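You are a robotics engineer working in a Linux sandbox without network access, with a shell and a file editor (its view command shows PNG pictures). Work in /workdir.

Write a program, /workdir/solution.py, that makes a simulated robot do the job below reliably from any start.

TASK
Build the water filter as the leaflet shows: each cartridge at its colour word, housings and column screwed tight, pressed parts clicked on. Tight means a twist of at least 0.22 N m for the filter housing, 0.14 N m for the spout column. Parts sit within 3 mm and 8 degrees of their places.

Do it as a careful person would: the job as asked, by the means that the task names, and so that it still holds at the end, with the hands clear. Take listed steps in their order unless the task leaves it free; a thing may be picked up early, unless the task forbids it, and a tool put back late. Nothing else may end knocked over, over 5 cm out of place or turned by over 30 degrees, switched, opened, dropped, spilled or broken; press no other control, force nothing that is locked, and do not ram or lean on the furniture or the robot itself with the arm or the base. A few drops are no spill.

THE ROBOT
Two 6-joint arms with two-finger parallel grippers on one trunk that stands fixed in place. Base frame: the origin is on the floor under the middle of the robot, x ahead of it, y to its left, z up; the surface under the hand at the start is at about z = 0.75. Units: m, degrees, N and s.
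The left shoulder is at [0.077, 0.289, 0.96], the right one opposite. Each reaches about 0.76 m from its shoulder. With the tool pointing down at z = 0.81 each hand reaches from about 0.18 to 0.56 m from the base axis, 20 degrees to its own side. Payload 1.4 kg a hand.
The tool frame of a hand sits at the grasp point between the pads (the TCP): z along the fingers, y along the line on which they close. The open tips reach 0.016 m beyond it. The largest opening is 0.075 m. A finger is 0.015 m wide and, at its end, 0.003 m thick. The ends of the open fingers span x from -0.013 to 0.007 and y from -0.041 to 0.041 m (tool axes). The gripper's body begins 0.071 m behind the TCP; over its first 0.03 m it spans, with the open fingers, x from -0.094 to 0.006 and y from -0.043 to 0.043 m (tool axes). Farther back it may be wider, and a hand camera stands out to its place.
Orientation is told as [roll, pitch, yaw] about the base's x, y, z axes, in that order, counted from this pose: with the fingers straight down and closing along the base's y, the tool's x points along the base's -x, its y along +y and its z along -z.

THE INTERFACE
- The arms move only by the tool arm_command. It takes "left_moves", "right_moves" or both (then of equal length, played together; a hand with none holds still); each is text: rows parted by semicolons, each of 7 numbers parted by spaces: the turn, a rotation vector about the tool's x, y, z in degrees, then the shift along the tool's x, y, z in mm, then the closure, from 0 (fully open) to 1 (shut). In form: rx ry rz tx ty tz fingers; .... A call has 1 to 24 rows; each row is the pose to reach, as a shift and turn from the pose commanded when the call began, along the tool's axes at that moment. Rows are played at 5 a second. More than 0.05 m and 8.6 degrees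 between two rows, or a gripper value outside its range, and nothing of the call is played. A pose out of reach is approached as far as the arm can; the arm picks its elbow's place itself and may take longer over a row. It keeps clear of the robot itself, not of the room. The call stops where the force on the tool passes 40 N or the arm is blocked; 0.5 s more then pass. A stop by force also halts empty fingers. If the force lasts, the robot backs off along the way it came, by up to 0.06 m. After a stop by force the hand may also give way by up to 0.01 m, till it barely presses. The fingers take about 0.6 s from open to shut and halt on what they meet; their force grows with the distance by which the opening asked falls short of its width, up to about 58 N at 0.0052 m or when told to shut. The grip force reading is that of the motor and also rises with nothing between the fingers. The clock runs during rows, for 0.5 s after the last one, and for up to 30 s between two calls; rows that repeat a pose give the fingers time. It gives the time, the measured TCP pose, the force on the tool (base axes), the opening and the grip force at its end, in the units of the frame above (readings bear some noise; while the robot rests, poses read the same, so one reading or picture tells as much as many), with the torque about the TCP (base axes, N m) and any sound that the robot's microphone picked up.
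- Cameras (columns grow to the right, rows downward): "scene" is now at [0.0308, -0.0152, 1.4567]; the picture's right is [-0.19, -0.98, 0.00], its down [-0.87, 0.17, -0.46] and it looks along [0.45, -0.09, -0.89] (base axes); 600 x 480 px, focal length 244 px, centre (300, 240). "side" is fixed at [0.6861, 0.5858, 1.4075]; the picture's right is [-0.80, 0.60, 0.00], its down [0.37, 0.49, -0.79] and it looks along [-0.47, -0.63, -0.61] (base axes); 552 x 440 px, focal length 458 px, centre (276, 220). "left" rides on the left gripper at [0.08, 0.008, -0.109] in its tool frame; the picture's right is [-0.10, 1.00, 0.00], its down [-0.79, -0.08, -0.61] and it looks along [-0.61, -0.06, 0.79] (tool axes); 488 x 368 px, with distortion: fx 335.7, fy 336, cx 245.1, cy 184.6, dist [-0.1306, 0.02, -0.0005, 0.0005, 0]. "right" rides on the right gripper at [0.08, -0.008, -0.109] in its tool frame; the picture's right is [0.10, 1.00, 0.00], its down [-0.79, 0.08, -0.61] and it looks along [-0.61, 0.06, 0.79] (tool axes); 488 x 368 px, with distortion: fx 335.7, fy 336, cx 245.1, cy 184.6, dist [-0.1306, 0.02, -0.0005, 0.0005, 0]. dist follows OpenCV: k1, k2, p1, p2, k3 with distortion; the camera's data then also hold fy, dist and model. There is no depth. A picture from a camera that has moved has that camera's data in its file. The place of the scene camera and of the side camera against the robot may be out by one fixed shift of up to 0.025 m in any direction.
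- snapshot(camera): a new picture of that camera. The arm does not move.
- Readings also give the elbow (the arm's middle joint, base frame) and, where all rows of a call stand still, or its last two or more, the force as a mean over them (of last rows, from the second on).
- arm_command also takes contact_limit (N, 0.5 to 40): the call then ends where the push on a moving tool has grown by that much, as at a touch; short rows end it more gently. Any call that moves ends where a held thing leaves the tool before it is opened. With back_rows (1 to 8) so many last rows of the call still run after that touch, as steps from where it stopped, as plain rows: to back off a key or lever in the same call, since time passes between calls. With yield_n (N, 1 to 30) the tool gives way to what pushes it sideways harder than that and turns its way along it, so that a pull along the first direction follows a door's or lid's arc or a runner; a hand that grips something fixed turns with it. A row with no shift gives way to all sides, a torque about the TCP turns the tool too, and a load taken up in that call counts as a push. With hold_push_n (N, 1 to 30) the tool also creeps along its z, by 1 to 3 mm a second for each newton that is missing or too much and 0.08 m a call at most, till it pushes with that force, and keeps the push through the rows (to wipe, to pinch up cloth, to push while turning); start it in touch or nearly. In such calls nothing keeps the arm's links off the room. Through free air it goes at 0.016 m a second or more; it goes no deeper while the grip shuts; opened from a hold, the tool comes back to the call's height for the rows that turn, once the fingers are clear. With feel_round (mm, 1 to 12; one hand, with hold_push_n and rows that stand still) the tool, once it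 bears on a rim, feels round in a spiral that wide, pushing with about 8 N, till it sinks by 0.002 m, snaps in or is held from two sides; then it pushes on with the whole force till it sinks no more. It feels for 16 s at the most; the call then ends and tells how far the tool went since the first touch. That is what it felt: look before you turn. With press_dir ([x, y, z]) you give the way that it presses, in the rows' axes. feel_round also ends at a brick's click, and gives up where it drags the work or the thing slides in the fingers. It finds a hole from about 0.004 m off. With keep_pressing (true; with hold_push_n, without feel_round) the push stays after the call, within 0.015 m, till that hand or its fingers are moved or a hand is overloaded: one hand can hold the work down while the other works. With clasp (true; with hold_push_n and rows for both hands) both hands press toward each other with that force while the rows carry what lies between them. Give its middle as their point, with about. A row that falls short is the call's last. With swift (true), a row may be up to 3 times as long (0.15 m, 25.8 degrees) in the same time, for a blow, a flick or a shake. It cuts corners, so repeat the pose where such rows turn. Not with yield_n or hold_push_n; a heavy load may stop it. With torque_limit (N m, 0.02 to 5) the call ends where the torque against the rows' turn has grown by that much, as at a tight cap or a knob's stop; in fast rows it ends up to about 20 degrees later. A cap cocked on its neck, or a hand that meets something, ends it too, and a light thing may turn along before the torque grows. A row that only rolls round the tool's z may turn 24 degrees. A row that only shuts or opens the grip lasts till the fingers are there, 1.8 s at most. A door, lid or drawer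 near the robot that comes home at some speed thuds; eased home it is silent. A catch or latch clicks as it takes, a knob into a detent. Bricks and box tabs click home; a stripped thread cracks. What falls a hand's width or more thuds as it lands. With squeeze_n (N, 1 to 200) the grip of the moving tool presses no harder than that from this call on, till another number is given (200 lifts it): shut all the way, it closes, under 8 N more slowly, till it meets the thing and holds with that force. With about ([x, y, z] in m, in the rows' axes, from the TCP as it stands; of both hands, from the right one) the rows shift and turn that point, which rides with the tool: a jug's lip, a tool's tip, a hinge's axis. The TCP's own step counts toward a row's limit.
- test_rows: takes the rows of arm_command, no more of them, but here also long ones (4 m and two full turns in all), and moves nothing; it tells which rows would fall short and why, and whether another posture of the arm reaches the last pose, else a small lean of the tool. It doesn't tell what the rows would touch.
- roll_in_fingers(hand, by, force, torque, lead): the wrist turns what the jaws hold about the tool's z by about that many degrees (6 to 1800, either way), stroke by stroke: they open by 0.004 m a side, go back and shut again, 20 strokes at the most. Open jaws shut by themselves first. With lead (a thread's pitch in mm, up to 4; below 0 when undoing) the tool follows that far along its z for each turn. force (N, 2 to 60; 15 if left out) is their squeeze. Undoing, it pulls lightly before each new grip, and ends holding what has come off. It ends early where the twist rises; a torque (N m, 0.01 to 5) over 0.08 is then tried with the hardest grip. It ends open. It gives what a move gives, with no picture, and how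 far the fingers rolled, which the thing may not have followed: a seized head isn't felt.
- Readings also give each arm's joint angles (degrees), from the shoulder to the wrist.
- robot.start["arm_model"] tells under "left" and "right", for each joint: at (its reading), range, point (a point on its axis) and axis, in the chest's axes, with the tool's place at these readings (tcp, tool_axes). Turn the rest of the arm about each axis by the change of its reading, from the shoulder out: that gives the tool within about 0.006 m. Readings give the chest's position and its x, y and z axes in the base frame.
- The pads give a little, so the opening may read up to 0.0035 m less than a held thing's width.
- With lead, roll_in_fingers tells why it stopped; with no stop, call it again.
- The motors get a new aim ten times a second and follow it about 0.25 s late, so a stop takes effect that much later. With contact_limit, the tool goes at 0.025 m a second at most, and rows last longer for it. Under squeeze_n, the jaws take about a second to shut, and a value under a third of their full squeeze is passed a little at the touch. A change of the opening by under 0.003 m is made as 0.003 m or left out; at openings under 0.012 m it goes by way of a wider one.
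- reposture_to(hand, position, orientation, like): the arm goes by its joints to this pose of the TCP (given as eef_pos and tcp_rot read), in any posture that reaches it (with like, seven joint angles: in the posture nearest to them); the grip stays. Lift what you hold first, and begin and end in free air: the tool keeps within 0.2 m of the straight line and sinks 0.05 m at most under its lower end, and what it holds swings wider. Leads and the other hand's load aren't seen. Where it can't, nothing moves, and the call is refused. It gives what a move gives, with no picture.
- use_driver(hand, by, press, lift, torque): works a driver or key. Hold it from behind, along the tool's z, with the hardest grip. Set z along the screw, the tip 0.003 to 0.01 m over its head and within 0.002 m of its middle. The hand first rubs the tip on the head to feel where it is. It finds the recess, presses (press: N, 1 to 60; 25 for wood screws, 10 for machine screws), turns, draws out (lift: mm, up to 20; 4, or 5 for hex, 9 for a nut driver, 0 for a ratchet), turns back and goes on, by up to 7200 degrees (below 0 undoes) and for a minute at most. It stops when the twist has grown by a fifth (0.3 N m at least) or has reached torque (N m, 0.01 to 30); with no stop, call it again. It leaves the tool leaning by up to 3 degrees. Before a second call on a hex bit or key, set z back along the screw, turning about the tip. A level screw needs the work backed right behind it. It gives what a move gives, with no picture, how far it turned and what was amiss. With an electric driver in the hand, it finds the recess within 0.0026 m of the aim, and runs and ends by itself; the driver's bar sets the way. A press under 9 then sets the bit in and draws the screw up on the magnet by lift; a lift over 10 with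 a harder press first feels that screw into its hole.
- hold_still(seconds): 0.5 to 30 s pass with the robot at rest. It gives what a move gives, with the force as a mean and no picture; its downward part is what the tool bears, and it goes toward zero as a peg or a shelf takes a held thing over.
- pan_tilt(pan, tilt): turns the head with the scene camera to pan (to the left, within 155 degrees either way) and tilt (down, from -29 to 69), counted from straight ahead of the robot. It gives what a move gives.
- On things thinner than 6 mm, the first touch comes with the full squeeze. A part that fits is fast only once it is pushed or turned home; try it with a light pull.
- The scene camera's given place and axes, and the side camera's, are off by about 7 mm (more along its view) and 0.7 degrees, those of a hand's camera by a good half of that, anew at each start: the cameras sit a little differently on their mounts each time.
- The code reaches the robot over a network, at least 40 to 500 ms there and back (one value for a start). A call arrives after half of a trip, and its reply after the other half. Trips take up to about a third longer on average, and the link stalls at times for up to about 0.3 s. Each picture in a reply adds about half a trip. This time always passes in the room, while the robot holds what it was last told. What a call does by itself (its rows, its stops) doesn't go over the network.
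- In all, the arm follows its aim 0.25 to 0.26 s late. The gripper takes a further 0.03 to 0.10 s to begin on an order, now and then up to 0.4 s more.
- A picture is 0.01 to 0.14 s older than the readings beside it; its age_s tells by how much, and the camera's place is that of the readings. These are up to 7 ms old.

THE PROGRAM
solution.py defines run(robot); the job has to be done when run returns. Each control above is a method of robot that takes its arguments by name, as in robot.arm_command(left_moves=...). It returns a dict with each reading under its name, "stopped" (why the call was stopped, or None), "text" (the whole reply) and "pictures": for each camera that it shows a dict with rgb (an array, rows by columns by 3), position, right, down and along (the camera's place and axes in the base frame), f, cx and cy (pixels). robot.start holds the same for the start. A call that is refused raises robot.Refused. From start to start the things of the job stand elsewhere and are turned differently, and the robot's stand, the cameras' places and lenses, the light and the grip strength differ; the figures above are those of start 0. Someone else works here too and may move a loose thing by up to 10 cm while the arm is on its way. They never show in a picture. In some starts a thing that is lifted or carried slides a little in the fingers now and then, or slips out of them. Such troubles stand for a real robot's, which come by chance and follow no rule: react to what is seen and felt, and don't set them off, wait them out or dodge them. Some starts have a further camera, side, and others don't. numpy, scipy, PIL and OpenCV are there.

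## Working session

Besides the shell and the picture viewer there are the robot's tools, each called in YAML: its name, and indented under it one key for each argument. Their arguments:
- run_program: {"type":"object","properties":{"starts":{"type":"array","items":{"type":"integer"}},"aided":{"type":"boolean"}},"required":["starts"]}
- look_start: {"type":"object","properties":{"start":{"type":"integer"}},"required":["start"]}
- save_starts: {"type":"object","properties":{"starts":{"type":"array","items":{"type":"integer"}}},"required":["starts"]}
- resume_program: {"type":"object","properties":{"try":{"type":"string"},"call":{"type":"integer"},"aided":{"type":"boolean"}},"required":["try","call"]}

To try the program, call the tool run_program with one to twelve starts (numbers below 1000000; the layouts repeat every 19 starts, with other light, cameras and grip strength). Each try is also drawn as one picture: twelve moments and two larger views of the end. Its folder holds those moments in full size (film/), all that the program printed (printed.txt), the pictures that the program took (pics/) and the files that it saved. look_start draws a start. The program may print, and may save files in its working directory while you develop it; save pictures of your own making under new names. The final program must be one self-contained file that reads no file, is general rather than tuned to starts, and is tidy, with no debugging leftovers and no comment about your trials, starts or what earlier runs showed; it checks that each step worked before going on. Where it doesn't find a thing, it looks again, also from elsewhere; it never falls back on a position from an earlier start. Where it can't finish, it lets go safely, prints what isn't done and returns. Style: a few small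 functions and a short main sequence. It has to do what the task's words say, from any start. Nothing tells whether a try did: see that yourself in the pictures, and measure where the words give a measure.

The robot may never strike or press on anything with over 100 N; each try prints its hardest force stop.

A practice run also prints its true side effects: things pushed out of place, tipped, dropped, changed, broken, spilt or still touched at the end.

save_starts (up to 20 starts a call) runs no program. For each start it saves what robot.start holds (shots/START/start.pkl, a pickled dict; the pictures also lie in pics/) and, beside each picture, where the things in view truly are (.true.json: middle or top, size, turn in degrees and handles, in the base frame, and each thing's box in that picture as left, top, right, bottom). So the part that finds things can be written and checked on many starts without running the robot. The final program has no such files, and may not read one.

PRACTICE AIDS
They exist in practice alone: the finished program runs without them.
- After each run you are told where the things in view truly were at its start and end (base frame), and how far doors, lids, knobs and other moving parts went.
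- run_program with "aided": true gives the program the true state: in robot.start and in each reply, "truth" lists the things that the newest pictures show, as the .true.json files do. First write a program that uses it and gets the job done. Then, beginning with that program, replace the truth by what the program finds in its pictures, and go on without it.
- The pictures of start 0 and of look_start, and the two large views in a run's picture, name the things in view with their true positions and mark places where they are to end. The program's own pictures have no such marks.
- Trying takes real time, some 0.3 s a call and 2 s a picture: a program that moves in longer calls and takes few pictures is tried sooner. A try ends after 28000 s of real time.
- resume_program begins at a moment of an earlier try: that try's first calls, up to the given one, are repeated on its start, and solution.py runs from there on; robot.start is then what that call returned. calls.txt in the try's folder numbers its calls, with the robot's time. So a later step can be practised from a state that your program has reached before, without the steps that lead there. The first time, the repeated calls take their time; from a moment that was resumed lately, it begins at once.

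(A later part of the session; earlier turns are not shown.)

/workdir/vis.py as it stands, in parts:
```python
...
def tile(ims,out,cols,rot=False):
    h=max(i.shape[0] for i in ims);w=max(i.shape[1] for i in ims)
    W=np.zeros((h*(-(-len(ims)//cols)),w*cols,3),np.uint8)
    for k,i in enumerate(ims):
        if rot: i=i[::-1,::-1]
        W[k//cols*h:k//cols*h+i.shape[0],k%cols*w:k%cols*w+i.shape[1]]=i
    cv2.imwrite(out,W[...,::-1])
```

run_program:
  starts: [200,201,202,203,204,205,206,207,208,209,210,211]

```text
start 200: the program ran to its end; ended at 1657 s after 677 calls; force stops 0; side effects: none; picture: runs/034_start200/film.png
truly, at the start (base frame, m): filter base middle [0.45, -0.14, 0.776], turned -90.0 degrees; housing seal middle [0.541, -0.323, 0.764], turned 19.0 degrees; sediment cartridge middle [0.378, 0.169, 0.808], turned -96.0 degrees; cartridge cap middle [0.292, 0.268, 0.761], turned -96.0 degrees; housing seal middle [0.513, -0.413, 0.76], turned 96.0 degrees; carbon cartridge middle [0.368, 0.08, 0.808], turned -96.0 degrees; cartridge cap middle [0.283, 0.179, 0.761], turned -96.0 degrees; housing seal middle [0.542, -0.528, 0.764], turned 15.0 degrees; mineral cartridge middle [0.387, 0.259, 0.808], turned -96.0 degrees; cartridge cap middle [0.274, 0.089, 0.761], turned -96.0 degrees; inlet strainer middle [0.303, -0.341, 0.764], turned -87.0 degrees; flow limiter middle [0.398, -0.337, 0.764], turned -87.0 degrees; filter housing middle [0.605, 0.211, 0.816], turned -11.0 degrees; filter housing middle [0.477, 0.159, 0.82], turned -96.0 degrees; filter housing middle [0.468, 0.07, 0.82], turned -96.0 degrees; inlet elbow middle [0.314, -0.405, 0.772], turned -87.0 degrees
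truly, at the end (base frame, m): filter base middle [0.437, -0.14, 0.776], turned -88.0 degrees; housing seal middle [0.462, -0.221, 0.782], turned 102.0 degrees; sediment cartridge middle [0.457, -0.058, 0.834], turned -110.0 degrees; cartridge cap middle [0.457, -0.058, 0.887], turned -121.0 degrees; housing seal middle [0.459, -0.14, 0.782], turned 177.0 degrees; carbon cartridge middle [0.459, -0.14, 0.834], turned -126.0 degrees; cartridge cap middle [0.459, -0.14, 0.887], turned -141.0 degrees; housing seal middle [0.457, -0.058, 0.782], turned 117.0 degrees; mineral cartridge middle [0.463, -0.222, 0.834], turned -141.0 degrees; cartridge cap middle [0.462, -0.222, 0.887], turned -142.0 degrees; inlet strainer middle [0.394, -0.1, 0.79], turned 1.0 degrees; flow limiter middle [0.397, -0.182, 0.79], turned -44.0 degrees; filter housing middle [0.457, -0.057, 0.851], turned -20.0 degrees; filter housing middle [0.46, -0.139, 0.851], turned -135.0 degrees; filter housing middle [0.462, -0.221, 0.851], turned -119.0 degrees; inlet elbow middle [0.387, -0.101, 0.799], turned -87.0 degrees

start 201: the program ran to its end; ended at 734 s after 366 calls; force stops 0; side effects: none; picture: runs/034_start201/film.png
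truly, at the start (base frame, m): filter base middle [0.35, -0.04, 0.776], turned -90.0 degrees; housing seal middle [0.425, -0.246, 0.764], turned -168.0 degrees; sediment cartridge middle [0.268, 0.252, 0.808], turned -91.0 degrees; cartridge cap middle [0.175, 0.344, 0.761], turned -91.0 degrees; housing seal middle [0.405, -0.335, 0.763], turned -90.0 degrees; carbon cartridge middle [0.266, 0.162, 0.808], turned -91.0 degrees; cartridge cap middle [0.173, 0.255, 0.761], turned -91.0 degrees; housing seal middle [0.438, -0.418, 0.764], turned 46.0 degrees; mineral cartridge middle [0.27, 0.342, 0.808], turned -91.0 degrees; cartridge cap middle [0.171, 0.165, 0.761], turned -91.0 degrees; inlet strainer middle [0.205, -0.235, 0.764], turned -90.0 degrees; flow limiter middle [0.3, -0.235, 0.764], turned -90.0 degrees; filter housing middle [0.487, 0.331, 0.816], turned -117.0 degrees; filter housing middle [0.368, 0.25, 0.82], turned -91.0 degrees; filter housing middle [0.366, 0.16, 0.82], turned -91.0 degrees; inlet elbow middle [0.213, -0.3, 0.772], turned -90.0 degrees
truly, at the end (base frame, m): filter base middle [0.349, -0.039, 0.776], turned -89.0 degrees; housing seal middle [0.373, -0.121, 0.782], turned 160.0 degrees; sediment cartridge middle [0.371, 0.044, 0.834], turned -137.0 degrees; cartridge cap middle [0.233, 0.333, 0.761], turned -96.0 degrees; housing seal middle [0.373, -0.039, 0.782], turned 57.0 degrees; carbon cartridge middle [0.373, -0.039, 0.834], turned -106.0 degrees; cartridge cap middle [0.173, 0.255, 0.761], turned -91.0 degrees; housing seal middle [0.371, 0.043, 0.782], turned 160.0 degrees; mineral cartridge middle [0.373, -0.12, 0.834], turned 179.0 degrees; cartridge cap middle [0.373, -0.121, 0.887], turned 118.0 degrees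; inlet strainer middle [0.205, -0.235, 0.764], turned -90.0 degrees; flow limiter middle [0.3, -0.235, 0.764], turned -90.0 degrees; filter housing middle [0.487, 0.331, 0.816], turned -117.0 degrees; filter housing middle [0.368, 0.25, 0.82], turned -91.0 degrees; filter housing middle [0.366, 0.16, 0.82], turned -91.0 degrees; inlet elbow middle [0.213, -0.3, 0.772], turned -90.0 degrees
Stopped: the arm was blocked. Not mounted: cap, cap, housing, housing, housing, strainer, limiter, elbow, column, knob, spout

start 202: the program ran to its end; ended at 1473 s after 750 calls; force stops 0; side effects: none; picture: runs/034_start202/film.png
truly, at the start (base frame, m): filter base middle [0.455, -0.044, 0.776], turned -90.0 degrees; housing seal middle [0.461, -0.219, 0.761], turned 163.0 degrees; sediment cartridge middle [0.424, 0.25, 0.808], turned -90.0 degrees; cartridge cap middle [0.329, 0.34, 0.761], turned -90.0 degrees; housing seal middle [0.521, -0.334, 0.763], turned 119.0 degrees; carbon cartridge middle [0.425, 0.16, 0.808], turned -90.0 degrees; cartridge cap middle [0.329, 0.25, 0.761], turned -90.0 degrees; housing seal middle [0.48, -0.428, 0.762], turned -9.0 degrees; mineral cartridge middle [0.424, 0.34, 0.808], turned -90.0 degrees; cartridge cap middle [0.33, 0.16, 0.761], turned -90.0 degrees; inlet strainer middle [0.305, -0.235, 0.764], turned -90.0 degrees; flow limiter middle [0.4, -0.235, 0.764], turned -90.0 degrees; filter housing middle [0.461, 0.484, 0.816], turned 84.0 degrees; filter housing middle [0.524, 0.251, 0.82], turned -90.0 degrees; filter housing middle [0.525, 0.161, 0.82], turned -90.0 degrees; inlet elbow middle [0.313, -0.3, 0.772], turned -90.0 degrees
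truly, at the end (base frame, m): filter base middle [0.443, -0.042, 0.776], turned -86.0 degrees; housing seal middle [0.472, -0.122, 0.782], turned 114.0 degrees; sediment cartridge middle [0.461, 0.041, 0.834], turned -106.0 degrees; cartridge cap middle [0.461, 0.041, 0.887], turned -121.0 degrees; housing seal middle [0.467, -0.041, 0.782], turned -133.0 degrees; carbon cartridge middle [0.466, -0.04, 0.834], turned -105.0 degrees; cartridge cap middle [0.466, -0.04, 0.887], turned -120.0 degrees; housing seal middle [0.46, 0.041, 0.782], turned 143.0 degrees; mineral cartridge middle [0.473, -0.123, 0.834], turned -132.0 degrees; cartridge cap middle [0.472, -0.123, 0.887], turned -120.0 degrees; inlet strainer middle [0.4, -0.004, 0.79], turned -43.0 degrees; flow limiter middle [0.405, -0.087, 0.79], turned -61.0 degrees; filter housing middle [0.46, 0.041, 0.851], turned 30.0 degrees; filter housing middle [0.466, -0.041, 0.851], turned -117.0 degrees; filter housing middle [0.472, -0.122, 0.851], turned -84.0 degrees; inlet elbow middle [0.392, -0.005, 0.799], turned -84.0 degrees

start 203: the program ran to its end; ended at 1465 s after 740 calls; force stops 0; side effects: none; picture: runs/034_start203/film.png
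truly, at the start (base frame, m): filter base middle [0.55, -0.09, 0.776], turned -90.0 degrees; housing seal middle [0.552, -0.286, 0.76], turned -36.0 degrees; sediment cartridge middle [0.5, 0.205, 0.808], turned -90.0 degrees; cartridge cap middle [0.405, 0.295, 0.761], turned -90.0 degrees; housing seal middle [0.589, -0.382, 0.763], turned -90.0 degrees; carbon cartridge middle [0.5, 0.115, 0.808], turned -90.0 degrees; cartridge cap middle [0.405, 0.205, 0.761], turned -90.0 degrees; housing seal middle [0.556, -0.471, 0.762], turned 88.0 degrees; mineral cartridge middle [0.5, 0.295, 0.808], turned -90.0 degrees; cartridge cap middle [0.405, 0.115, 0.761], turned -90.0 degrees; inlet strainer middle [0.39, -0.281, 0.764], turned -90.0 degrees; flow limiter middle [0.485, -0.282, 0.764], turned -90.0 degrees; filter housing middle [0.743, 0.346, 0.816], turned 118.0 degrees; filter housing middle [0.706, 0.204, 0.816], turned 6.0 degrees; filter housing middle [0.6, 0.115, 0.82], turned -90.0 degrees; inlet elbow middle [0.397, -0.346, 0.772], turned -90.0 degrees
truly, at the end (base frame, m): filter base middle [0.54, -0.087, 0.776], turned -86.0 degrees; housing seal middle [0.567, -0.167, 0.782], turned -88.0 degrees; sediment cartridge middle [0.558, -0.004, 0.834], turned 147.0 degrees; cartridge cap middle [0.559, -0.004, 0.887], turned 133.0 degrees; housing seal middle [0.562, -0.086, 0.782], turned 6.0 degrees; carbon cartridge middle [0.562, -0.085, 0.834], turned -117.0 degrees; cartridge cap middle [0.562, -0.085, 0.887], turned -114.0 degrees; housing seal middle [0.557, -0.004, 0.782], turned -157.0 degrees; mineral cartridge middle [0.568, -0.168, 0.834], turned -133.0 degrees; cartridge cap middle [0.568, -0.167, 0.887], turned -117.0 degrees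; filter housing middle [0.557, -0.004, 0.851], turned 27.0 degrees; filter housing middle [0.562, -0.086, 0.851], turned -12.0 degrees; filter housing middle [0.568, -0.167, 0.851], turned -97.0 degrees; inlet elbow middle [0.489, -0.049, 0.799], turned -88.0 degrees; spout column middle [0.501, -0.131, 0.817], turned -73.0 degrees; swivel spout middle [0.472, -0.132, 0.885], turned -87.0 degrees

start 204: the program ran to its end; ended at 1651 s after 700 calls; force stops 0; side effects: none; picture: runs/034_start204/film.png
truly, at the start (base frame, m): filter base middle [0.5, -0.04, 0.776], turned -90.0 degrees; housing seal middle [0.619, -0.135, 0.752], turned 66.0 degrees; sediment cartridge middle [0.45, 0.255, 0.808], turned -90.0 degrees; cartridge cap middle [0.355, 0.345, 0.761], turned -90.0 degrees; housing seal middle [0.566, -0.281, 0.76], turned 86.0 degrees; carbon cartridge middle [0.45, 0.165, 0.808], turned -90.0 degrees; cartridge cap middle [0.355, 0.255, 0.761], turned -90.0 degrees; housing seal middle [0.534, -0.444, 0.76], turned 17.0 degrees; mineral cartridge middle [0.45, 0.345, 0.808], turned -90.0 degrees; cartridge cap middle [0.355, 0.165, 0.761], turned -90.0 degrees; inlet strainer middle [0.355, -0.235, 0.764], turned -90.0 degrees; flow limiter middle [0.45, -0.235, 0.764], turned -90.0 degrees; filter housing middle [0.544, 0.462, 0.816], turned -4.0 degrees; filter housing middle [0.55, 0.255, 0.82], turned -90.0 degrees; filter housing middle [0.55, 0.165, 0.82], turned -90.0 degrees; inlet elbow middle [0.363, -0.3, 0.772], turned -90.0 degrees
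truly, at the end (base frame, m): filter base middle [0.493, -0.037, 0.776], turned -87.0 degrees; housing seal middle [0.515, -0.036, 0.782], turned 43.0 degrees; sediment cartridge middle [0.512, 0.046, 0.834], turned -124.0 degrees; cartridge cap middle [0.511, 0.046, 0.887], turned -137.0 degrees; housing seal middle [0.52, -0.118, 0.782], turned 178.0 degrees; carbon cartridge middle [0.515, -0.036, 0.834], turned -106.0 degrees; cartridge cap middle [0.515, -0.036, 0.887], turned -110.0 degrees; housing seal middle [0.512, 0.045, 0.782], turned 150.0 degrees; mineral cartridge middle [0.52, -0.119, 0.834], turned -150.0 degrees; cartridge cap middle [0.52, -0.119, 0.887], turned -135.0 degrees; filter housing middle [0.512, 0.046, 0.851], turned -44.0 degrees; filter housing middle [0.516, -0.036, 0.851], turned -114.0 degrees; filter housing middle [0.52, -0.118, 0.851], turned -85.0 degrees; inlet elbow middle [0.443, 0.001, 0.799], turned -88.0 degrees; spout column middle [0.454, -0.08, 0.817], turned -100.0 degrees; swivel spout middle [0.425, -0.082, 0.885], turned -86.0 degrees

start 205: the program ran to its end; ended at 1382 s after 689 calls; force stops 0; side effects: none; picture: runs/034_start205/film.png
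truly, at the start (base frame, m): filter base middle [0.4, -0.04, 0.776], turned -90.0 degrees; housing seal middle [0.421, -0.238, 0.763], turned -88.0 degrees; sediment cartridge middle [0.349, 0.255, 0.808], turned -88.0 degrees; cartridge cap middle [0.251, 0.341, 0.761], turned -88.0 degrees; housing seal middle [0.425, -0.328, 0.763], turned -88.0 degrees; carbon cartridge middle [0.353, 0.165, 0.808], turned -88.0 degrees; cartridge cap middle [0.254, 0.251, 0.761], turned -88.0 degrees; housing seal middle [0.428, -0.418, 0.763], turned -88.0 degrees; mineral cartridge middle [0.345, 0.345, 0.808], turned -88.0 degrees; cartridge cap middle [0.258, 0.161, 0.761], turned -88.0 degrees; inlet strainer middle [0.221, -0.235, 0.764], turned -88.0 degrees; flow limiter middle [0.316, -0.231, 0.764], turned -88.0 degrees; filter housing middle [0.421, 0.355, 0.82], turned 141.0 degrees; filter housing middle [0.449, 0.259, 0.82], turned -88.0 degrees; filter housing middle [0.453, 0.169, 0.82], turned -88.0 degrees; inlet elbow middle [0.231, -0.299, 0.772], turned -88.0 degrees
truly, at the end (base frame, m): filter base middle [0.386, -0.04, 0.776], turned -90.0 degrees; housing seal middle [0.41, -0.122, 0.782], turned -131.0 degrees; sediment cartridge middle [0.409, 0.041, 0.834], turned -117.0 degrees; cartridge cap middle [0.408, 0.042, 0.887], turned -177.0 degrees; housing seal middle [0.41, -0.04, 0.782], turned 18.0 degrees; carbon cartridge middle [0.409, -0.04, 0.834], turned -118.0 degrees; cartridge cap middle [0.409, -0.04, 0.887], turned -119.0 degrees; housing seal middle [0.409, 0.041, 0.782], turned 33.0 degrees; mineral cartridge middle [0.409, -0.122, 0.834], turned -147.0 degrees; cartridge cap middle [0.409, -0.122, 0.887], turned -133.0 degrees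; inlet strainer middle [0.345, 0.001, 0.79], turned -17.0 degrees; flow limiter middle [0.345, -0.081, 0.79], turned -59.0 degrees; filter housing middle [0.409, 0.042, 0.851], turned 86.0 degrees; filter housing middle [0.409, -0.04, 0.851], turned -129.0 degrees; filter housing middle [0.409, -0.122, 0.851], turned -97.0 degrees; inlet elbow middle [0.338, 0.001, 0.799], turned -90.0 degrees

start 206: the program ran to its end; ended at 1990 s after 876 calls; force stops 0; side effects: none; picture: runs/034_start206/film.png
truly, at the start (base frame, m): filter base middle [0.462, -0.044, 0.776], turned -88.0 degrees; housing seal middle [0.505, -0.245, 0.763], turned -90.0 degrees; sediment cartridge middle [0.393, 0.251, 0.808], turned -2.0 degrees; cartridge cap middle [0.3, 0.159, 0.761], turned -2.0 degrees; housing seal middle [0.495, -0.332, 0.763], turned 86.0 degrees; carbon cartridge middle [0.483, 0.248, 0.808], turned -2.0 degrees; cartridge cap middle [0.39, 0.156, 0.761], turned -2.0 degrees; housing seal middle [0.474, -0.431, 0.761], turned -176.0 degrees; mineral cartridge middle [0.303, 0.254, 0.808], turned -2.0 degrees; cartridge cap middle [0.48, 0.153, 0.761], turned -2.0 degrees; inlet strainer middle [0.305, -0.235, 0.764], turned -90.0 degrees; flow limiter middle [0.4, -0.235, 0.764], turned -90.0 degrees; filter housing middle [0.307, 0.354, 0.82], turned -2.0 degrees; filter housing middle [0.625, 0.292, 0.816], turned 99.0 degrees; filter housing middle [0.487, 0.348, 0.82], turned -2.0 degrees; inlet elbow middle [0.313, -0.3, 0.772], turned -90.0 degrees
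truly, at the end (base frame, m): filter base middle [0.459, -0.044, 0.776], turned -89.0 degrees; housing seal middle [0.482, -0.125, 0.782], turned -145.0 degrees; sediment cartridge middle [0.481, 0.038, 0.834], turned -18.0 degrees; cartridge cap middle [0.481, 0.038, 0.887], turned 13.0 degrees; housing seal middle [0.481, -0.043, 0.782], turned -172.0 degrees; carbon cartridge middle [0.482, -0.043, 0.834], turned -52.0 degrees; cartridge cap middle [0.482, -0.044, 0.887], turned -32.0 degrees; housing seal middle [0.481, 0.038, 0.782], turned -59.0 degrees; mineral cartridge middle [0.483, -0.125, 0.834], turned -92.0 degrees; cartridge cap middle [0.483, -0.125, 0.887], turned -32.0 degrees; inlet strainer middle [0.417, -0.003, 0.79], turned -62.0 degrees; flow limiter middle [0.418, -0.086, 0.79], turned -45.0 degrees; filter housing middle [0.481, 0.039, 0.851], turned -41.0 degrees; filter housing middle [0.483, -0.125, 0.851], turned 21.0 degrees; filter housing middle [0.482, -0.043, 0.851], turned -40.0 degrees; inlet elbow middle [0.41, -0.003, 0.799], turned -89.0 degrees
Stopped: the spout did not click. Not mounted: spout

start 207: the program ran to its end; ended at 1655 s after 823 calls; force stops 0; side effects: none; picture: runs/034_start207/film.png
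truly, at the start (base frame, m): filter base middle [0.45, -0.04, 0.776], turned -90.0 degrees; housing seal middle [0.497, -0.216, 0.762], turned 16.0 degrees; sediment cartridge middle [0.4, 0.255, 0.808], turned -90.0 degrees; cartridge cap middle [0.305, 0.345, 0.761], turned -90.0 degrees; housing seal middle [0.562, -0.132, 0.752], turned 13.0 degrees; carbon cartridge middle [0.4, 0.165, 0.808], turned -90.0 degrees; cartridge cap middle [0.305, 0.255, 0.761], turned -90.0 degrees; housing seal middle [0.478, -0.381, 0.762], turned 38.0 degrees; mineral cartridge middle [0.4, 0.345, 0.808], turned -90.0 degrees; cartridge cap middle [0.305, 0.165, 0.761], turned -90.0 degrees; inlet strainer middle [0.305, -0.235, 0.764], turned -90.0 degrees; flow limiter middle [0.4, -0.235, 0.764], turned -90.0 degrees; filter housing middle [0.592, 0.348, 0.816], turned 23.0 degrees; filter housing middle [0.486, 0.316, 0.82], turned -141.0 degrees; filter housing middle [0.5, 0.165, 0.82], turned -90.0 degrees; inlet elbow middle [0.313, -0.3, 0.772], turned -90.0 degrees
truly, at the end (base frame, m): filter base middle [0.445, -0.037, 0.776], turned -89.0 degrees; housing seal middle [0.47, -0.119, 0.782], turned -24.0 degrees; sediment cartridge middle [0.466, 0.045, 0.834], turned -120.0 degrees; cartridge cap middle [0.467, 0.045, 0.887], turned -150.0 degrees; housing seal middle [0.468, -0.037, 0.782], turned -43.0 degrees; carbon cartridge middle [0.468, -0.036, 0.834], turned -121.0 degrees; cartridge cap middle [0.467, -0.036, 0.887], turned -91.0 degrees; housing seal middle [0.466, 0.045, 0.782], turned 158.0 degrees; mineral cartridge middle [0.47, -0.119, 0.834], turned -148.0 degrees; cartridge cap middle [0.469, -0.12, 0.887], turned -121.0 degrees; inlet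 strainer middle [0.403, 0.003, 0.79], turned -61.0 degrees; flow limiter middle [0.404, -0.08, 0.79], turned -61.0 degrees; filter housing middle [0.466, 0.045, 0.851], turned -16.0 degrees; filter housing middle [0.468, -0.037, 0.851], turned 178.0 degrees; filter housing middle [0.469, -0.119, 0.851], turned -99.0 degrees; inlet elbow middle [0.396, 0.003, 0.799], turned -87.0 degrees

start 208: the program ran to its end; ended at 1575 s after 775 calls; force stops 0; side effects: none; picture: runs/034_start208/film.png
truly, at the start (base frame, m): filter base middle [0.5, -0.14, 0.776], turned -90.0 degrees; housing seal middle [0.611, -0.219, 0.752], turned 175.0 degrees; sediment cartridge middle [0.426, 0.152, 0.808], turned -89.0 degrees; cartridge cap middle [0.33, 0.24, 0.761], turned -89.0 degrees; housing seal middle [0.565, -0.355, 0.764], turned -63.0 degrees; carbon cartridge middle [0.428, 0.062, 0.808], turned -89.0 degrees; cartridge cap middle [0.331, 0.15, 0.761], turned -89.0 degrees; housing seal middle [0.512, -0.529, 0.762], turned -113.0 degrees; mineral cartridge middle [0.425, 0.242, 0.808], turned -89.0 degrees; cartridge cap middle [0.333, 0.06, 0.761], turned -89.0 degrees; inlet strainer middle [0.332, -0.334, 0.764], turned -91.0 degrees; flow limiter middle [0.427, -0.335, 0.764], turned -91.0 degrees; filter housing middle [0.506, 0.244, 0.82], turned -127.0 degrees; filter housing middle [0.526, 0.153, 0.82], turned -89.0 degrees; filter housing middle [0.528, 0.063, 0.82], turned -89.0 degrees; inlet elbow middle [0.339, -0.399, 0.772], turned -91.0 degrees
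truly, at the end (base frame, m): filter base middle [0.496, -0.141, 0.776], turned -92.0 degrees; housing seal middle [0.518, -0.142, 0.782], turned 129.0 degrees; sediment cartridge middle [0.522, -0.061, 0.834], turned -104.0 degrees; cartridge cap middle [0.523, -0.061, 0.887], turned -119.0 degrees; housing seal middle [0.515, -0.225, 0.782], turned 11.0 degrees; carbon cartridge middle [0.518, -0.143, 0.834], turned -119.0 degrees; cartridge cap middle [0.518, -0.143, 0.887], turned -134.0 degrees; housing seal middle [0.521, -0.06, 0.782], turned -17.0 degrees; mineral cartridge middle [0.515, -0.224, 0.834], turned -104.0 degrees; cartridge cap middle [0.515, -0.224, 0.887], turned -119.0 degrees; filter housing middle [0.522, -0.06, 0.851], turned -136.0 degrees; filter housing middle [0.519, -0.142, 0.851], turned -99.0 degrees; filter housing middle [0.516, -0.224, 0.851], turned -113.0 degrees; inlet elbow middle [0.449, -0.099, 0.799], turned -93.0 degrees; spout column middle [0.453, -0.181, 0.817], turned -46.0 degrees; swivel spout middle [0.424, -0.18, 0.885], turned -92.0 degrees

start 209: the program ran to its end; ended at 1611 s after 697 calls; force stops 0; side effects: none; picture: runs/034_start209/film.png
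truly, at the start (base frame, m): filter base middle [0.35, -0.09, 0.776], turned -90.0 degrees; housing seal middle [0.384, -0.273, 0.76], turned 130.0 degrees; sediment cartridge middle [0.3, 0.205, 0.808], turned -90.0 degrees; cartridge cap middle [0.205, 0.295, 0.761], turned -90.0 degrees; housing seal middle [0.411, -0.383, 0.763], turned -91.0 degrees; carbon cartridge middle [0.3, 0.115, 0.808], turned -90.0 degrees; cartridge cap middle [0.205, 0.205, 0.761], turned -90.0 degrees; housing seal middle [0.384, -0.475, 0.762], turned -113.0 degrees; mineral cartridge middle [0.3, 0.295, 0.808], turned -90.0 degrees; cartridge cap middle [0.205, 0.115, 0.761], turned -90.0 degrees; inlet strainer middle [0.213, -0.28, 0.764], turned -91.0 degrees; flow limiter middle [0.308, -0.281, 0.764], turned -91.0 degrees; filter housing middle [0.425, 0.299, 0.82], turned -16.0 degrees; filter housing middle [0.519, 0.199, 0.816], turned 158.0 degrees; filter housing middle [0.4, 0.115, 0.82], turned -90.0 degrees; inlet elbow middle [0.22, -0.345, 0.772], turned -91.0 degrees
truly, at the end (base frame, m): filter base middle [0.346, -0.089, 0.776], turned -89.0 degrees; housing seal middle [0.37, -0.17, 0.782], turned 95.0 degrees; sediment cartridge middle [0.367, -0.006, 0.834], turned -105.0 degrees; cartridge cap middle [0.368, -0.007, 0.887], turned -13.0 degrees; housing seal middle [0.37, -0.089, 0.782], turned 20.0 degrees; carbon cartridge middle [0.368, -0.089, 0.834], turned -135.0 degrees; cartridge cap middle [0.368, -0.089, 0.887], turned 150.0 degrees; housing seal middle [0.367, -0.006, 0.782], turned 8.0 degrees; mineral cartridge middle [0.372, -0.17, 0.834], turned -104.0 degrees; cartridge cap middle [0.371, -0.17, 0.887], turned -166.0 degrees; inlet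 strainer middle [0.304, -0.049, 0.79], turned 120.0 degrees; flow limiter middle [0.307, -0.13, 0.79], turned 0.0 degrees; filter housing middle [0.367, -0.006, 0.851], turned -69.0 degrees; filter housing middle [0.369, -0.088, 0.851], turned 120.0 degrees; filter housing middle [0.371, -0.17, 0.851], turned -99.0 degrees; inlet elbow middle [0.297, -0.049, 0.799], turned -91.0 degrees

start 210: the program ran to its end; ended at 1360 s after 681 calls; force stops 0; side effects: none; picture: runs/034_start210/film.png
truly, at the start (base frame, m): filter base middle [0.55, -0.14, 0.776], turned -90.0 degrees; housing seal middle [0.59, -0.348, 0.763], turned -91.0 degrees; sediment cartridge middle [0.49, 0.153, 0.808], turned -88.0 degrees; cartridge cap middle [0.392, 0.239, 0.761], turned -88.0 degrees; housing seal middle [0.664, -0.197, 0.752], turned 16.0 degrees; carbon cartridge middle [0.493, 0.063, 0.808], turned -88.0 degrees; cartridge cap middle [0.395, 0.149, 0.761], turned -88.0 degrees; housing seal middle [0.586, -0.528, 0.763], turned -91.0 degrees; mineral cartridge middle [0.486, 0.243, 0.808], turned -88.0 degrees; cartridge cap middle [0.398, 0.059, 0.761], turned -88.0 degrees; inlet strainer middle [0.391, -0.334, 0.764], turned -91.0 degrees; flow limiter middle [0.486, -0.336, 0.764], turned -91.0 degrees; filter housing middle [0.609, 0.269, 0.82], turned -164.0 degrees; filter housing middle [0.59, 0.157, 0.82], turned -88.0 degrees; filter housing middle [0.593, 0.067, 0.82], turned -88.0 degrees; inlet elbow middle [0.397, -0.399, 0.772], turned -91.0 degrees
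truly, at the end (base frame, m): filter base middle [0.537, -0.137, 0.776], turned -90.0 degrees; housing seal middle [0.559, -0.22, 0.782], turned -12.0 degrees; sediment cartridge middle [0.56, -0.055, 0.834], turned -106.0 degrees; cartridge cap middle [0.56, -0.054, 0.887], turned -121.0 degrees; housing seal middle [0.56, -0.138, 0.782], turned 7.0 degrees; carbon cartridge middle [0.56, -0.136, 0.834], turned -103.0 degrees; cartridge cap middle [0.561, -0.137, 0.887], turned -118.0 degrees; housing seal middle [0.56, -0.056, 0.782], turned -2.0 degrees; mineral cartridge middle [0.56, -0.219, 0.834], turned -119.0 degrees; cartridge cap middle [0.56, -0.219, 0.887], turned -133.0 degrees; inlet strainer middle [0.496, -0.096, 0.79], turned -62.0 degrees; flow limiter middle [0.496, -0.178, 0.79], turned -92.0 degrees; filter housing middle [0.56, -0.055, 0.851], turned 170.0 degrees; filter housing middle [0.56, -0.137, 0.851], turned -113.0 degrees; filter housing middle [0.559, -0.219, 0.851], turned -97.0 degrees; inlet elbow middle [0.489, -0.096, 0.799], turned -90.0 degrees

start 211: the program ran to its end; ended at 1667 s after 696 calls; force stops 0; side effects: none; picture: runs/034_start211/film.png
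truly, at the start (base frame, m): filter base middle [0.5, -0.14, 0.776], turned -90.0 degrees; housing seal middle [0.555, -0.345, 0.763], turned -90.0 degrees; sediment cartridge middle [0.45, 0.155, 0.808], turned -90.0 degrees; cartridge cap middle [0.355, 0.245, 0.761], turned -90.0 degrees; housing seal middle [0.555, -0.435, 0.763], turned -90.0 degrees; carbon cartridge middle [0.45, 0.065, 0.808], turned -90.0 degrees; cartridge cap middle [0.355, 0.155, 0.761], turned -90.0 degrees; housing seal middle [0.545, -0.55, 0.761], turned -75.0 degrees; mineral cartridge middle [0.45, 0.245, 0.808], turned -90.0 degrees; cartridge cap middle [0.355, 0.065, 0.761], turned -90.0 degrees; inlet strainer middle [0.355, -0.335, 0.764], turned -90.0 degrees; flow limiter middle [0.45, -0.335, 0.764], turned -90.0 degrees; filter housing middle [0.527, 0.238, 0.82], turned -117.0 degrees; filter housing middle [0.658, 0.18, 0.816], turned 36.0 degrees; filter housing middle [0.55, 0.065, 0.82], turned -90.0 degrees; inlet elbow middle [0.363, -0.4, 0.772], turned -90.0 degrees
truly, at the end (base frame, m): filter base middle [0.489, -0.14, 0.776], turned -90.0 degrees; housing seal middle [0.513, -0.222, 0.782], turned -8.0 degrees; sediment cartridge middle [0.512, -0.057, 0.834], turned -111.0 degrees; cartridge cap middle [0.512, -0.058, 0.887], turned -112.0 degrees; housing seal middle [0.512, -0.14, 0.782], turned -16.0 degrees; carbon cartridge middle [0.513, -0.14, 0.834], turned -121.0 degrees; cartridge cap middle [0.513, -0.14, 0.887], turned -135.0 degrees; housing seal middle [0.512, -0.058, 0.782], turned 65.0 degrees; mineral cartridge middle [0.513, -0.222, 0.834], turned -105.0 degrees; cartridge cap middle [0.513, -0.222, 0.887], turned -120.0 degrees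; filter housing middle [0.512, -0.058, 0.851], turned -133.0 degrees; filter housing middle [0.512, -0.14, 0.851], turned -3.0 degrees; filter housing middle [0.512, -0.222, 0.851], turned -99.0 degrees; inlet elbow middle [0.441, -0.099, 0.799], turned -90.0 degrees; spout column middle [0.448, -0.181, 0.817], turned -140.0 degrees; swivel spout middle [0.419, -0.181, 0.885], turned -90.0 degrees
```

```bash
cd /workdir; cp solution.py final_v1.py; ls runs/034_start206 runs/034_start206/film; ls runs/034_start206/pics | wc -l; tail -130 runs/034_start206/calls.txt | cut -c1-200 | head -70
```

```text
runs/034_start206:
calls.txt
film
film.png
pics
printed.txt
solution.py

runs/034_start206/film:
00_0s.png
01_59s.png
02_103s.png
03_171s.png
04_309s.png
05_484s.png
06_667s.png
07_933s.png
08_1156s.png
09_1427s.png
10_1672s.png
11_1990s.png
300
747 1768.0 s arm_command
748 1769.8 s arm_command
749 1771.5 s arm_command
750 1773.2 s arm_command
751 1774.9 s arm_command
752 1776.6 s arm_command
753 1778.5 s arm_command
754 1779.8 s arm_command
755 1781.5 s arm_command
756 1782.9 s arm_command
757 1784.0 s arm_command
758 1785.3 s arm_command
759 1785.7 s snapshot
760 1788.8 s arm_command
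761 1790.7 s arm_command
762 1792.2 s arm_command
763 1793.9 s arm_command
764 1795.6 s arm_command
765 1797.3 s arm_command
766 1799.0 s arm_command
767 1800.8 s arm_command
768 1802.5 s arm_command
769 1804.2 s arm_command
770 1805.9 s arm_command
771 1807.6 s arm_command
772 1809.3 s arm_command
773 1811.0 s arm_command
774 1812.9 s arm_command
775 1814.2 s arm_command
776 1815.9 s arm_command
777 1817.3 s arm_command
778 1818.4 s arm_command
779 1819.7 s arm_command
780 1820.1 s snapshot
781 1823.8 s arm_command
782 1826.1 s arm_command
783 1828.0 s arm_command
784 1829.5 s arm_command
785 1831.2 s arm_command
786 1832.9 s arm_command
787 1834.6 s arm_command
788 1836.3 s arm_command
789 1838.0 s arm_command
790 1839.8 s arm_command
791 1841.5 s arm_command
792 1843.2 s arm_command
793 1844.9 s arm_command
794 1846.6 s arm_command
795 1848.3 s arm_command
796 1850.2 s arm_command
797 1851.5 s arm_command
798 1853.3 s arm_command
799 1854.7 s arm_command
800 1855.8 s arm_command
801 1857.2 s arm_command
802 1857.6 s snapshot
803 1860.8 s arm_command
804 1863.1 s arm_command
805 1865.4 s arm_command
806 1867.3 s arm_command
807 1868.8 s arm_command
808 1870.5 s arm_command
809 1872.2 s arm_command
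810 1873.9 s arm_command
811 1875.6 s arm_command
812 1877.3 s arm_command
813 1879.0 s arm_command
814 1880.7 s arm_command
815 1882.4 s arm_command
816 1884.2 s arm_command
```

View /workdir/runs/034_start206/film.png

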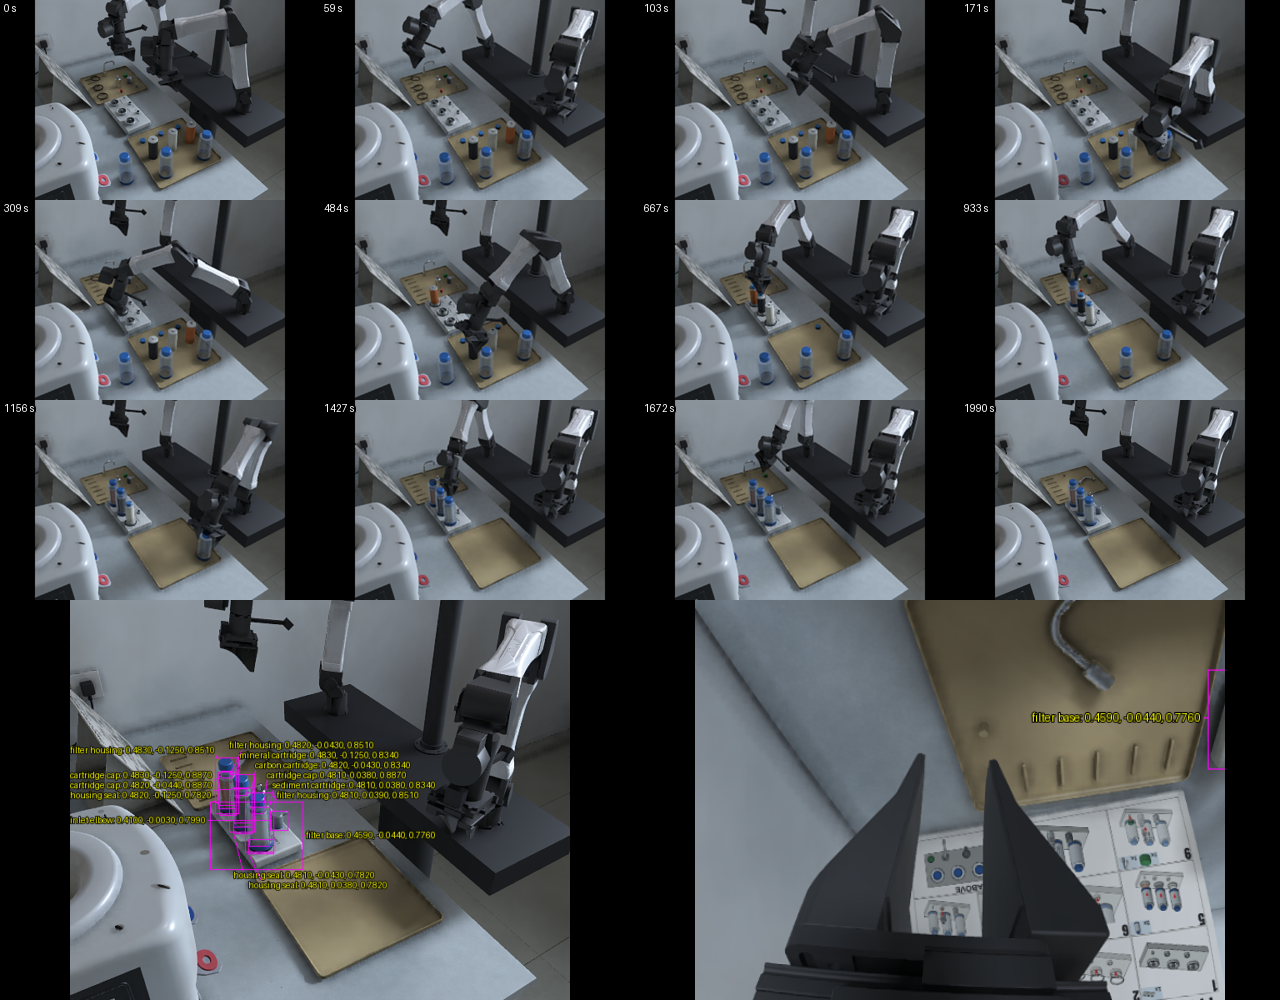

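```bash
cd /workdir; ls runs/034_start206/pics | grep png | tail -14; cat > pm.py <<'E'
import sys,glob,cv2,numpy as np
from PIL import Image
from vis import tile
run,a,b=sys.argv[1],int(sys.argv[2]),int(sys.argv[3]);cols=int(sys.argv[4]);s=float(sys.argv[5]);box=eval(sys.argv[6]) if len(sys.argv)>6 else None
F=sorted(glob.glob(f'runs/{run}/pics/*.png'))[a:b or None];ims=[]
for f in F:
    im=np.array(Image.open(f).convert('RGB'))[::-1,::-1]
    if box: im=im[box[1]:box[3],box[0]:box[2]]
    im=np.clip(im*200./np.percentile(im,97),0,255).astype(np.uint8);im=cv2.resize(im,None,fx=s,fy=s,interpolation=cv2.INTER_CUBIC);cv2.putText(im,f.split('/')[-1][:-4],(4,18),0,.6,(255,255,0),2);ims.append(im)
tile(ims,'v/a.png',cols)
E
python3 pm.py 034_start206 -12 0 4 1.3 "(90,20,400,368)"
```

```text
769_right.png
771_right.png
784_right.png
786_right.png
789_right.png
792_right.png
795_right.png
797_right.png
821_right.png
842_right.png
865_right.png
888_right.png
911_right.png
932_right.png
```

View /workdir/v/a.png

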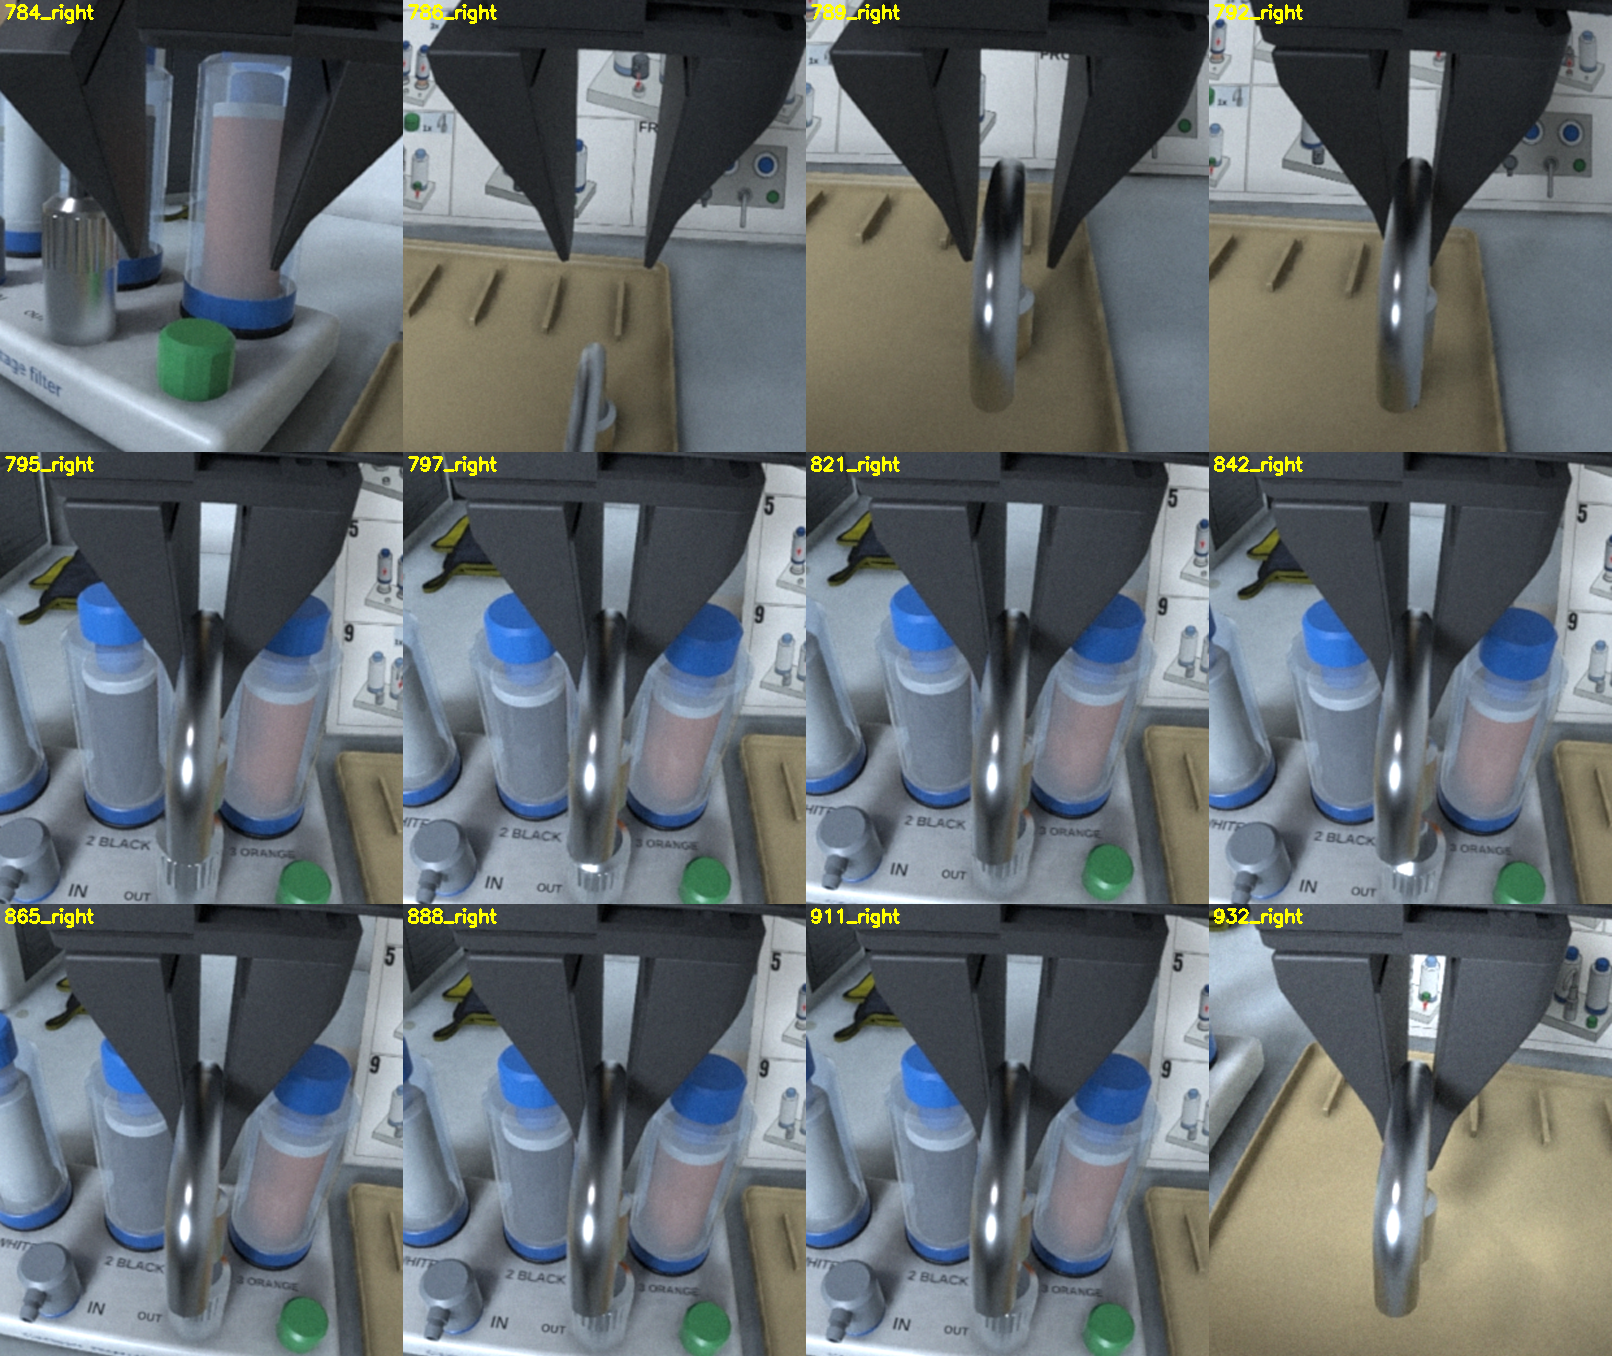

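```bash
cd /workdir; cat > pm2.py <<'E'
import sys,glob,cv2,numpy as np
from PIL import Image
from vis import tile
cols=int(sys.argv[1]);s=float(sys.argv[2]);box=eval(sys.argv[3]);ims=[]
for a in sys.argv[4:]:
    run,k=a.split(':');F=sorted(glob.glob(f'runs/{run}/pics/*.png'),key=lambda f:int(f.split('/')[-1].split('_')[0]));f=F[int(k)] if int(k)<0 else glob.glob(f'runs/{run}/pics/{int(k):03d}_*.png')[0]
    im=np.array(Image.open(f).convert('RGB'))[::-1,::-1]
    if box: im=im[box[1]:box[3],box[0]:box[2]]
    im=np.clip(im*200./np.percentile(im,97),0,255).astype(np.uint8);im=cv2.resize(im,None,fx=s,fy=s,interpolation=cv2.INTER_CUBIC);cv2.putText(im,run[-3:]+' '+f.split('/')[-1][:-4],(4,18),0,.6,(255,255,0),2);ims.append(im)
tile(ims,'v/a.png',cols)
E
python3 pm2.py 4 2.2 "(160,110,340,368)" 034_start206:797 034_start205:-2 034_start207:-2 034_start202:-2 034_start206:932 034_start205:-4 034_start207:-4 034_start202:-4; grep -A22 "step 18" runs/033_start1{53,54,58,59,65}/dev.txt | grep -v base | cut -d- -f2- | cut -c1-130 | head -70
```

```text
runs/033_start153/dev.txt:MARK 818 t=1734 step 18 spout cpu 119
  plan spout [ 490. -548.  754.] 0.2 right direct p20 y0 p20 y-1 level 46
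    #820 fit spout  q 0.56 seen 0.77 [ 0.1 -0.  -1.1] [3.7 0.1 2.2] z 755.9
    #823 fit spout  q 0.58 seen 0.93 [-0.1  0.  -0. ] [-0.9 -0.2  2.4] z 756.1
   at grasp [ 0.   0.   0.2 -1.1 -1.  -0.6]
   width 8.0 of 8.2
   lag 0.7
    #826 fit spout held q 0.65 seen 0.67 [-0.8  1.  -0.1] [-1.7  1.   2.4] z 792.8
    #826 fit spout held q 0.66 seen 0.67 [-0.7  1.5  0.1] [-1.8  1.   3. ] z 793.4
    #829 fit spout held q 0.49 seen 0.68 [0.2 0.4 0. ] [ 0.7 -0.1 -0.7] z 861.8
    #829 fit spout held q 0.48 seen 0.68 [0.4 1.2 0. ] [ 2.1 -0.3 -1.9] z 860.6
    #829 fit column  q 0.54 seen 0.47 [-0.2  0.   0. ] [-0.4 -0.2  0.3] z 780.3
     offset [0. 0.]
     peck tries 2 miss [-0.2 -0. ] depth -3.0
     offset [-3.4  0. ]
     peck tries 1 miss [ 0.7 -0.4] depth 4.8
    pushed [-0.1 -0.2 -0.  -0.5 -0.8  0.1]
    push 7 [0, 0] -0.6  [0.5, -0.1, 9.0] [-0.01, -0.02, 0.01]
    push 10 [0, 0] -1.3  [0.3, 0.1, 13.8] [0.01, 0.0, 0.04]
   #840 1776s   {'heard': 'snap'}
    push 14 [0, 0] -2.5 snap [0.6, -0.1, 16.5] [0.06, 0.01, -0.01]
    eased [-0.2  0.1 -0.2 -1.1 -0.7 -0.4]
-
runs/033_start154/dev.txt:MARK 680 t=1598 step 18 spout cpu 107
  plan spout [ 462. -544.  754.] 0.3 right direct p20 y0 p20 y-2 level 46
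    #682 fit spout  q 0.50 seen 0.71 [-0.3 -0.   2.4] [ 0.8 -2.5  0.2] z 753.9
    #685 fit spout  q 0.56 seen 0.91 [ 0.1  0.1 -1.9] [1.3 2.9 0.7] z 754.4
   at grasp [-0.8 -0.2 -1.6  0.8 -2.7  0.6]
   width 7.4 of 8.2
   lag 3.3
    #688 fit spout held q 0.46 seen 0.69 [-0.4  0.1  2. ] [-1.   0.9  1. ] z 787.4
    #688 fit spout held q 0.62 seen 0.69 [-0.5  2.1  2.3] [-2.5  0.8  3.8] z 790.1
    #691 fit spout held q 0.55 seen 0.65 [-0.8  1.  -0.4] [-1.5  0.2  2.6] z 870.1
    #691 fit spout held q 0.62 seen 0.65 [-0.7  2.1 -0.3] [-2.   0.2  3.9] z 871.3
    #691 fit column  q 0.47 seen 0.51 [-0.   0.1  0. ] [-1.  -0.2 -0.1] z 779.9
     offset [0. 0.]
     peck tries 4 miss [ 1.  -0.7] depth -2.0
     offset [-1.7  0. ]
     peck tries 1 miss [-0.4  0.5] depth 9.5
    pushed [ 0.  -0.1 -0.  -0.1 -0.8  0.4]
    push 7 [0, 0] -0.3  [0.5, 0.0, 9.4] [0.01, 0.06, -0.04]
    push 10 [0, 0] -0.9  [-0.2, 0.4, 11.9] [0.03, 0.0, -0.01]
   #704 1647s   {'heard': 'snap'}
    push 14 [0, 0] -2.4 snap [-0.6, -0.7, 17.3] [0.12, 0.07, -0.04]
    eased [-0.  -0.1  0.   0.  -1.1  0. ]
-
runs/033_start158/dev.txt:MARK 593 t=1213 step 18 spout cpu 98
  plan spout [ 399. -592.  754.] 0.3 right direct p20 y-6 p20 y-3 level 46
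    #595 fit spout  q 0.46 seen 0.60 [-0.4 -0.   6.3] [-0.1 -2.  -0. ] z 753.7
    #598 fit spout  q 0.52 seen 0.95 [ 0.1 -0.   0.3] [-1.9  0.5  2.3] z 756.0
   at grasp [-0.1  0.1  0.2 -0.5 -0.4  3.3]
   width 7.6 of 8.2
   lag 4.3
    #601 fit spout held q 0.59 seen 0.64 [-0.6  1.3  0.3] [-2.1  0.7  2.1] z 788.7
    #601 fit spout held q 0.70 seen 0.64 [-0.6  2.2  0.5] [-2.6  0.7  3.3] z 789.8
    #604 fit spout held q 0.55 seen 0.65 [0.3 0.7 0.3] [-0.3 -0.2  0.9] z 865.4
    #604 fit spout held q 0.54 seen 0.66 [0.4 1.8 0.4] [ 0.1 -0.2  1. ] z 865.6
    #604 fit column  q 0.51 seen 0.29 [-0.2  0.   0. ] [-0.4 -0.   0. ] z 780.0
     offset [0. 0.]
     peck tries 3 miss [-0.2 -0.2] depth -2.9
     offset [-3.4  0. ]
     peck tries 2 miss [-0.8  0.1] depth 6.9
    pushed [-0.1 -0.1  0.3 -0.6 -0.6  0.5]
    push 7 [0, 0] -0.0  [0.1, 0.6, 10.5] [-0.04, 0.04, 0.0]
   #616 1255s   {'heard': 'snap'}
    push 10 [0, 0] -1.3 snap [-0.5, 0.3, 13.9] [-0.09, 0.16, -0.02]
    eased [-0.2  0.1  0.4 -1.  -1.  -0.1]
-
runs/033_start159/dev.txt:MARK 688 t=1401 step 18 spout cpu 113
  plan spout [ 510. -542.  754.] 0.2 right direct p20 y0 p20 y2 level 46
```

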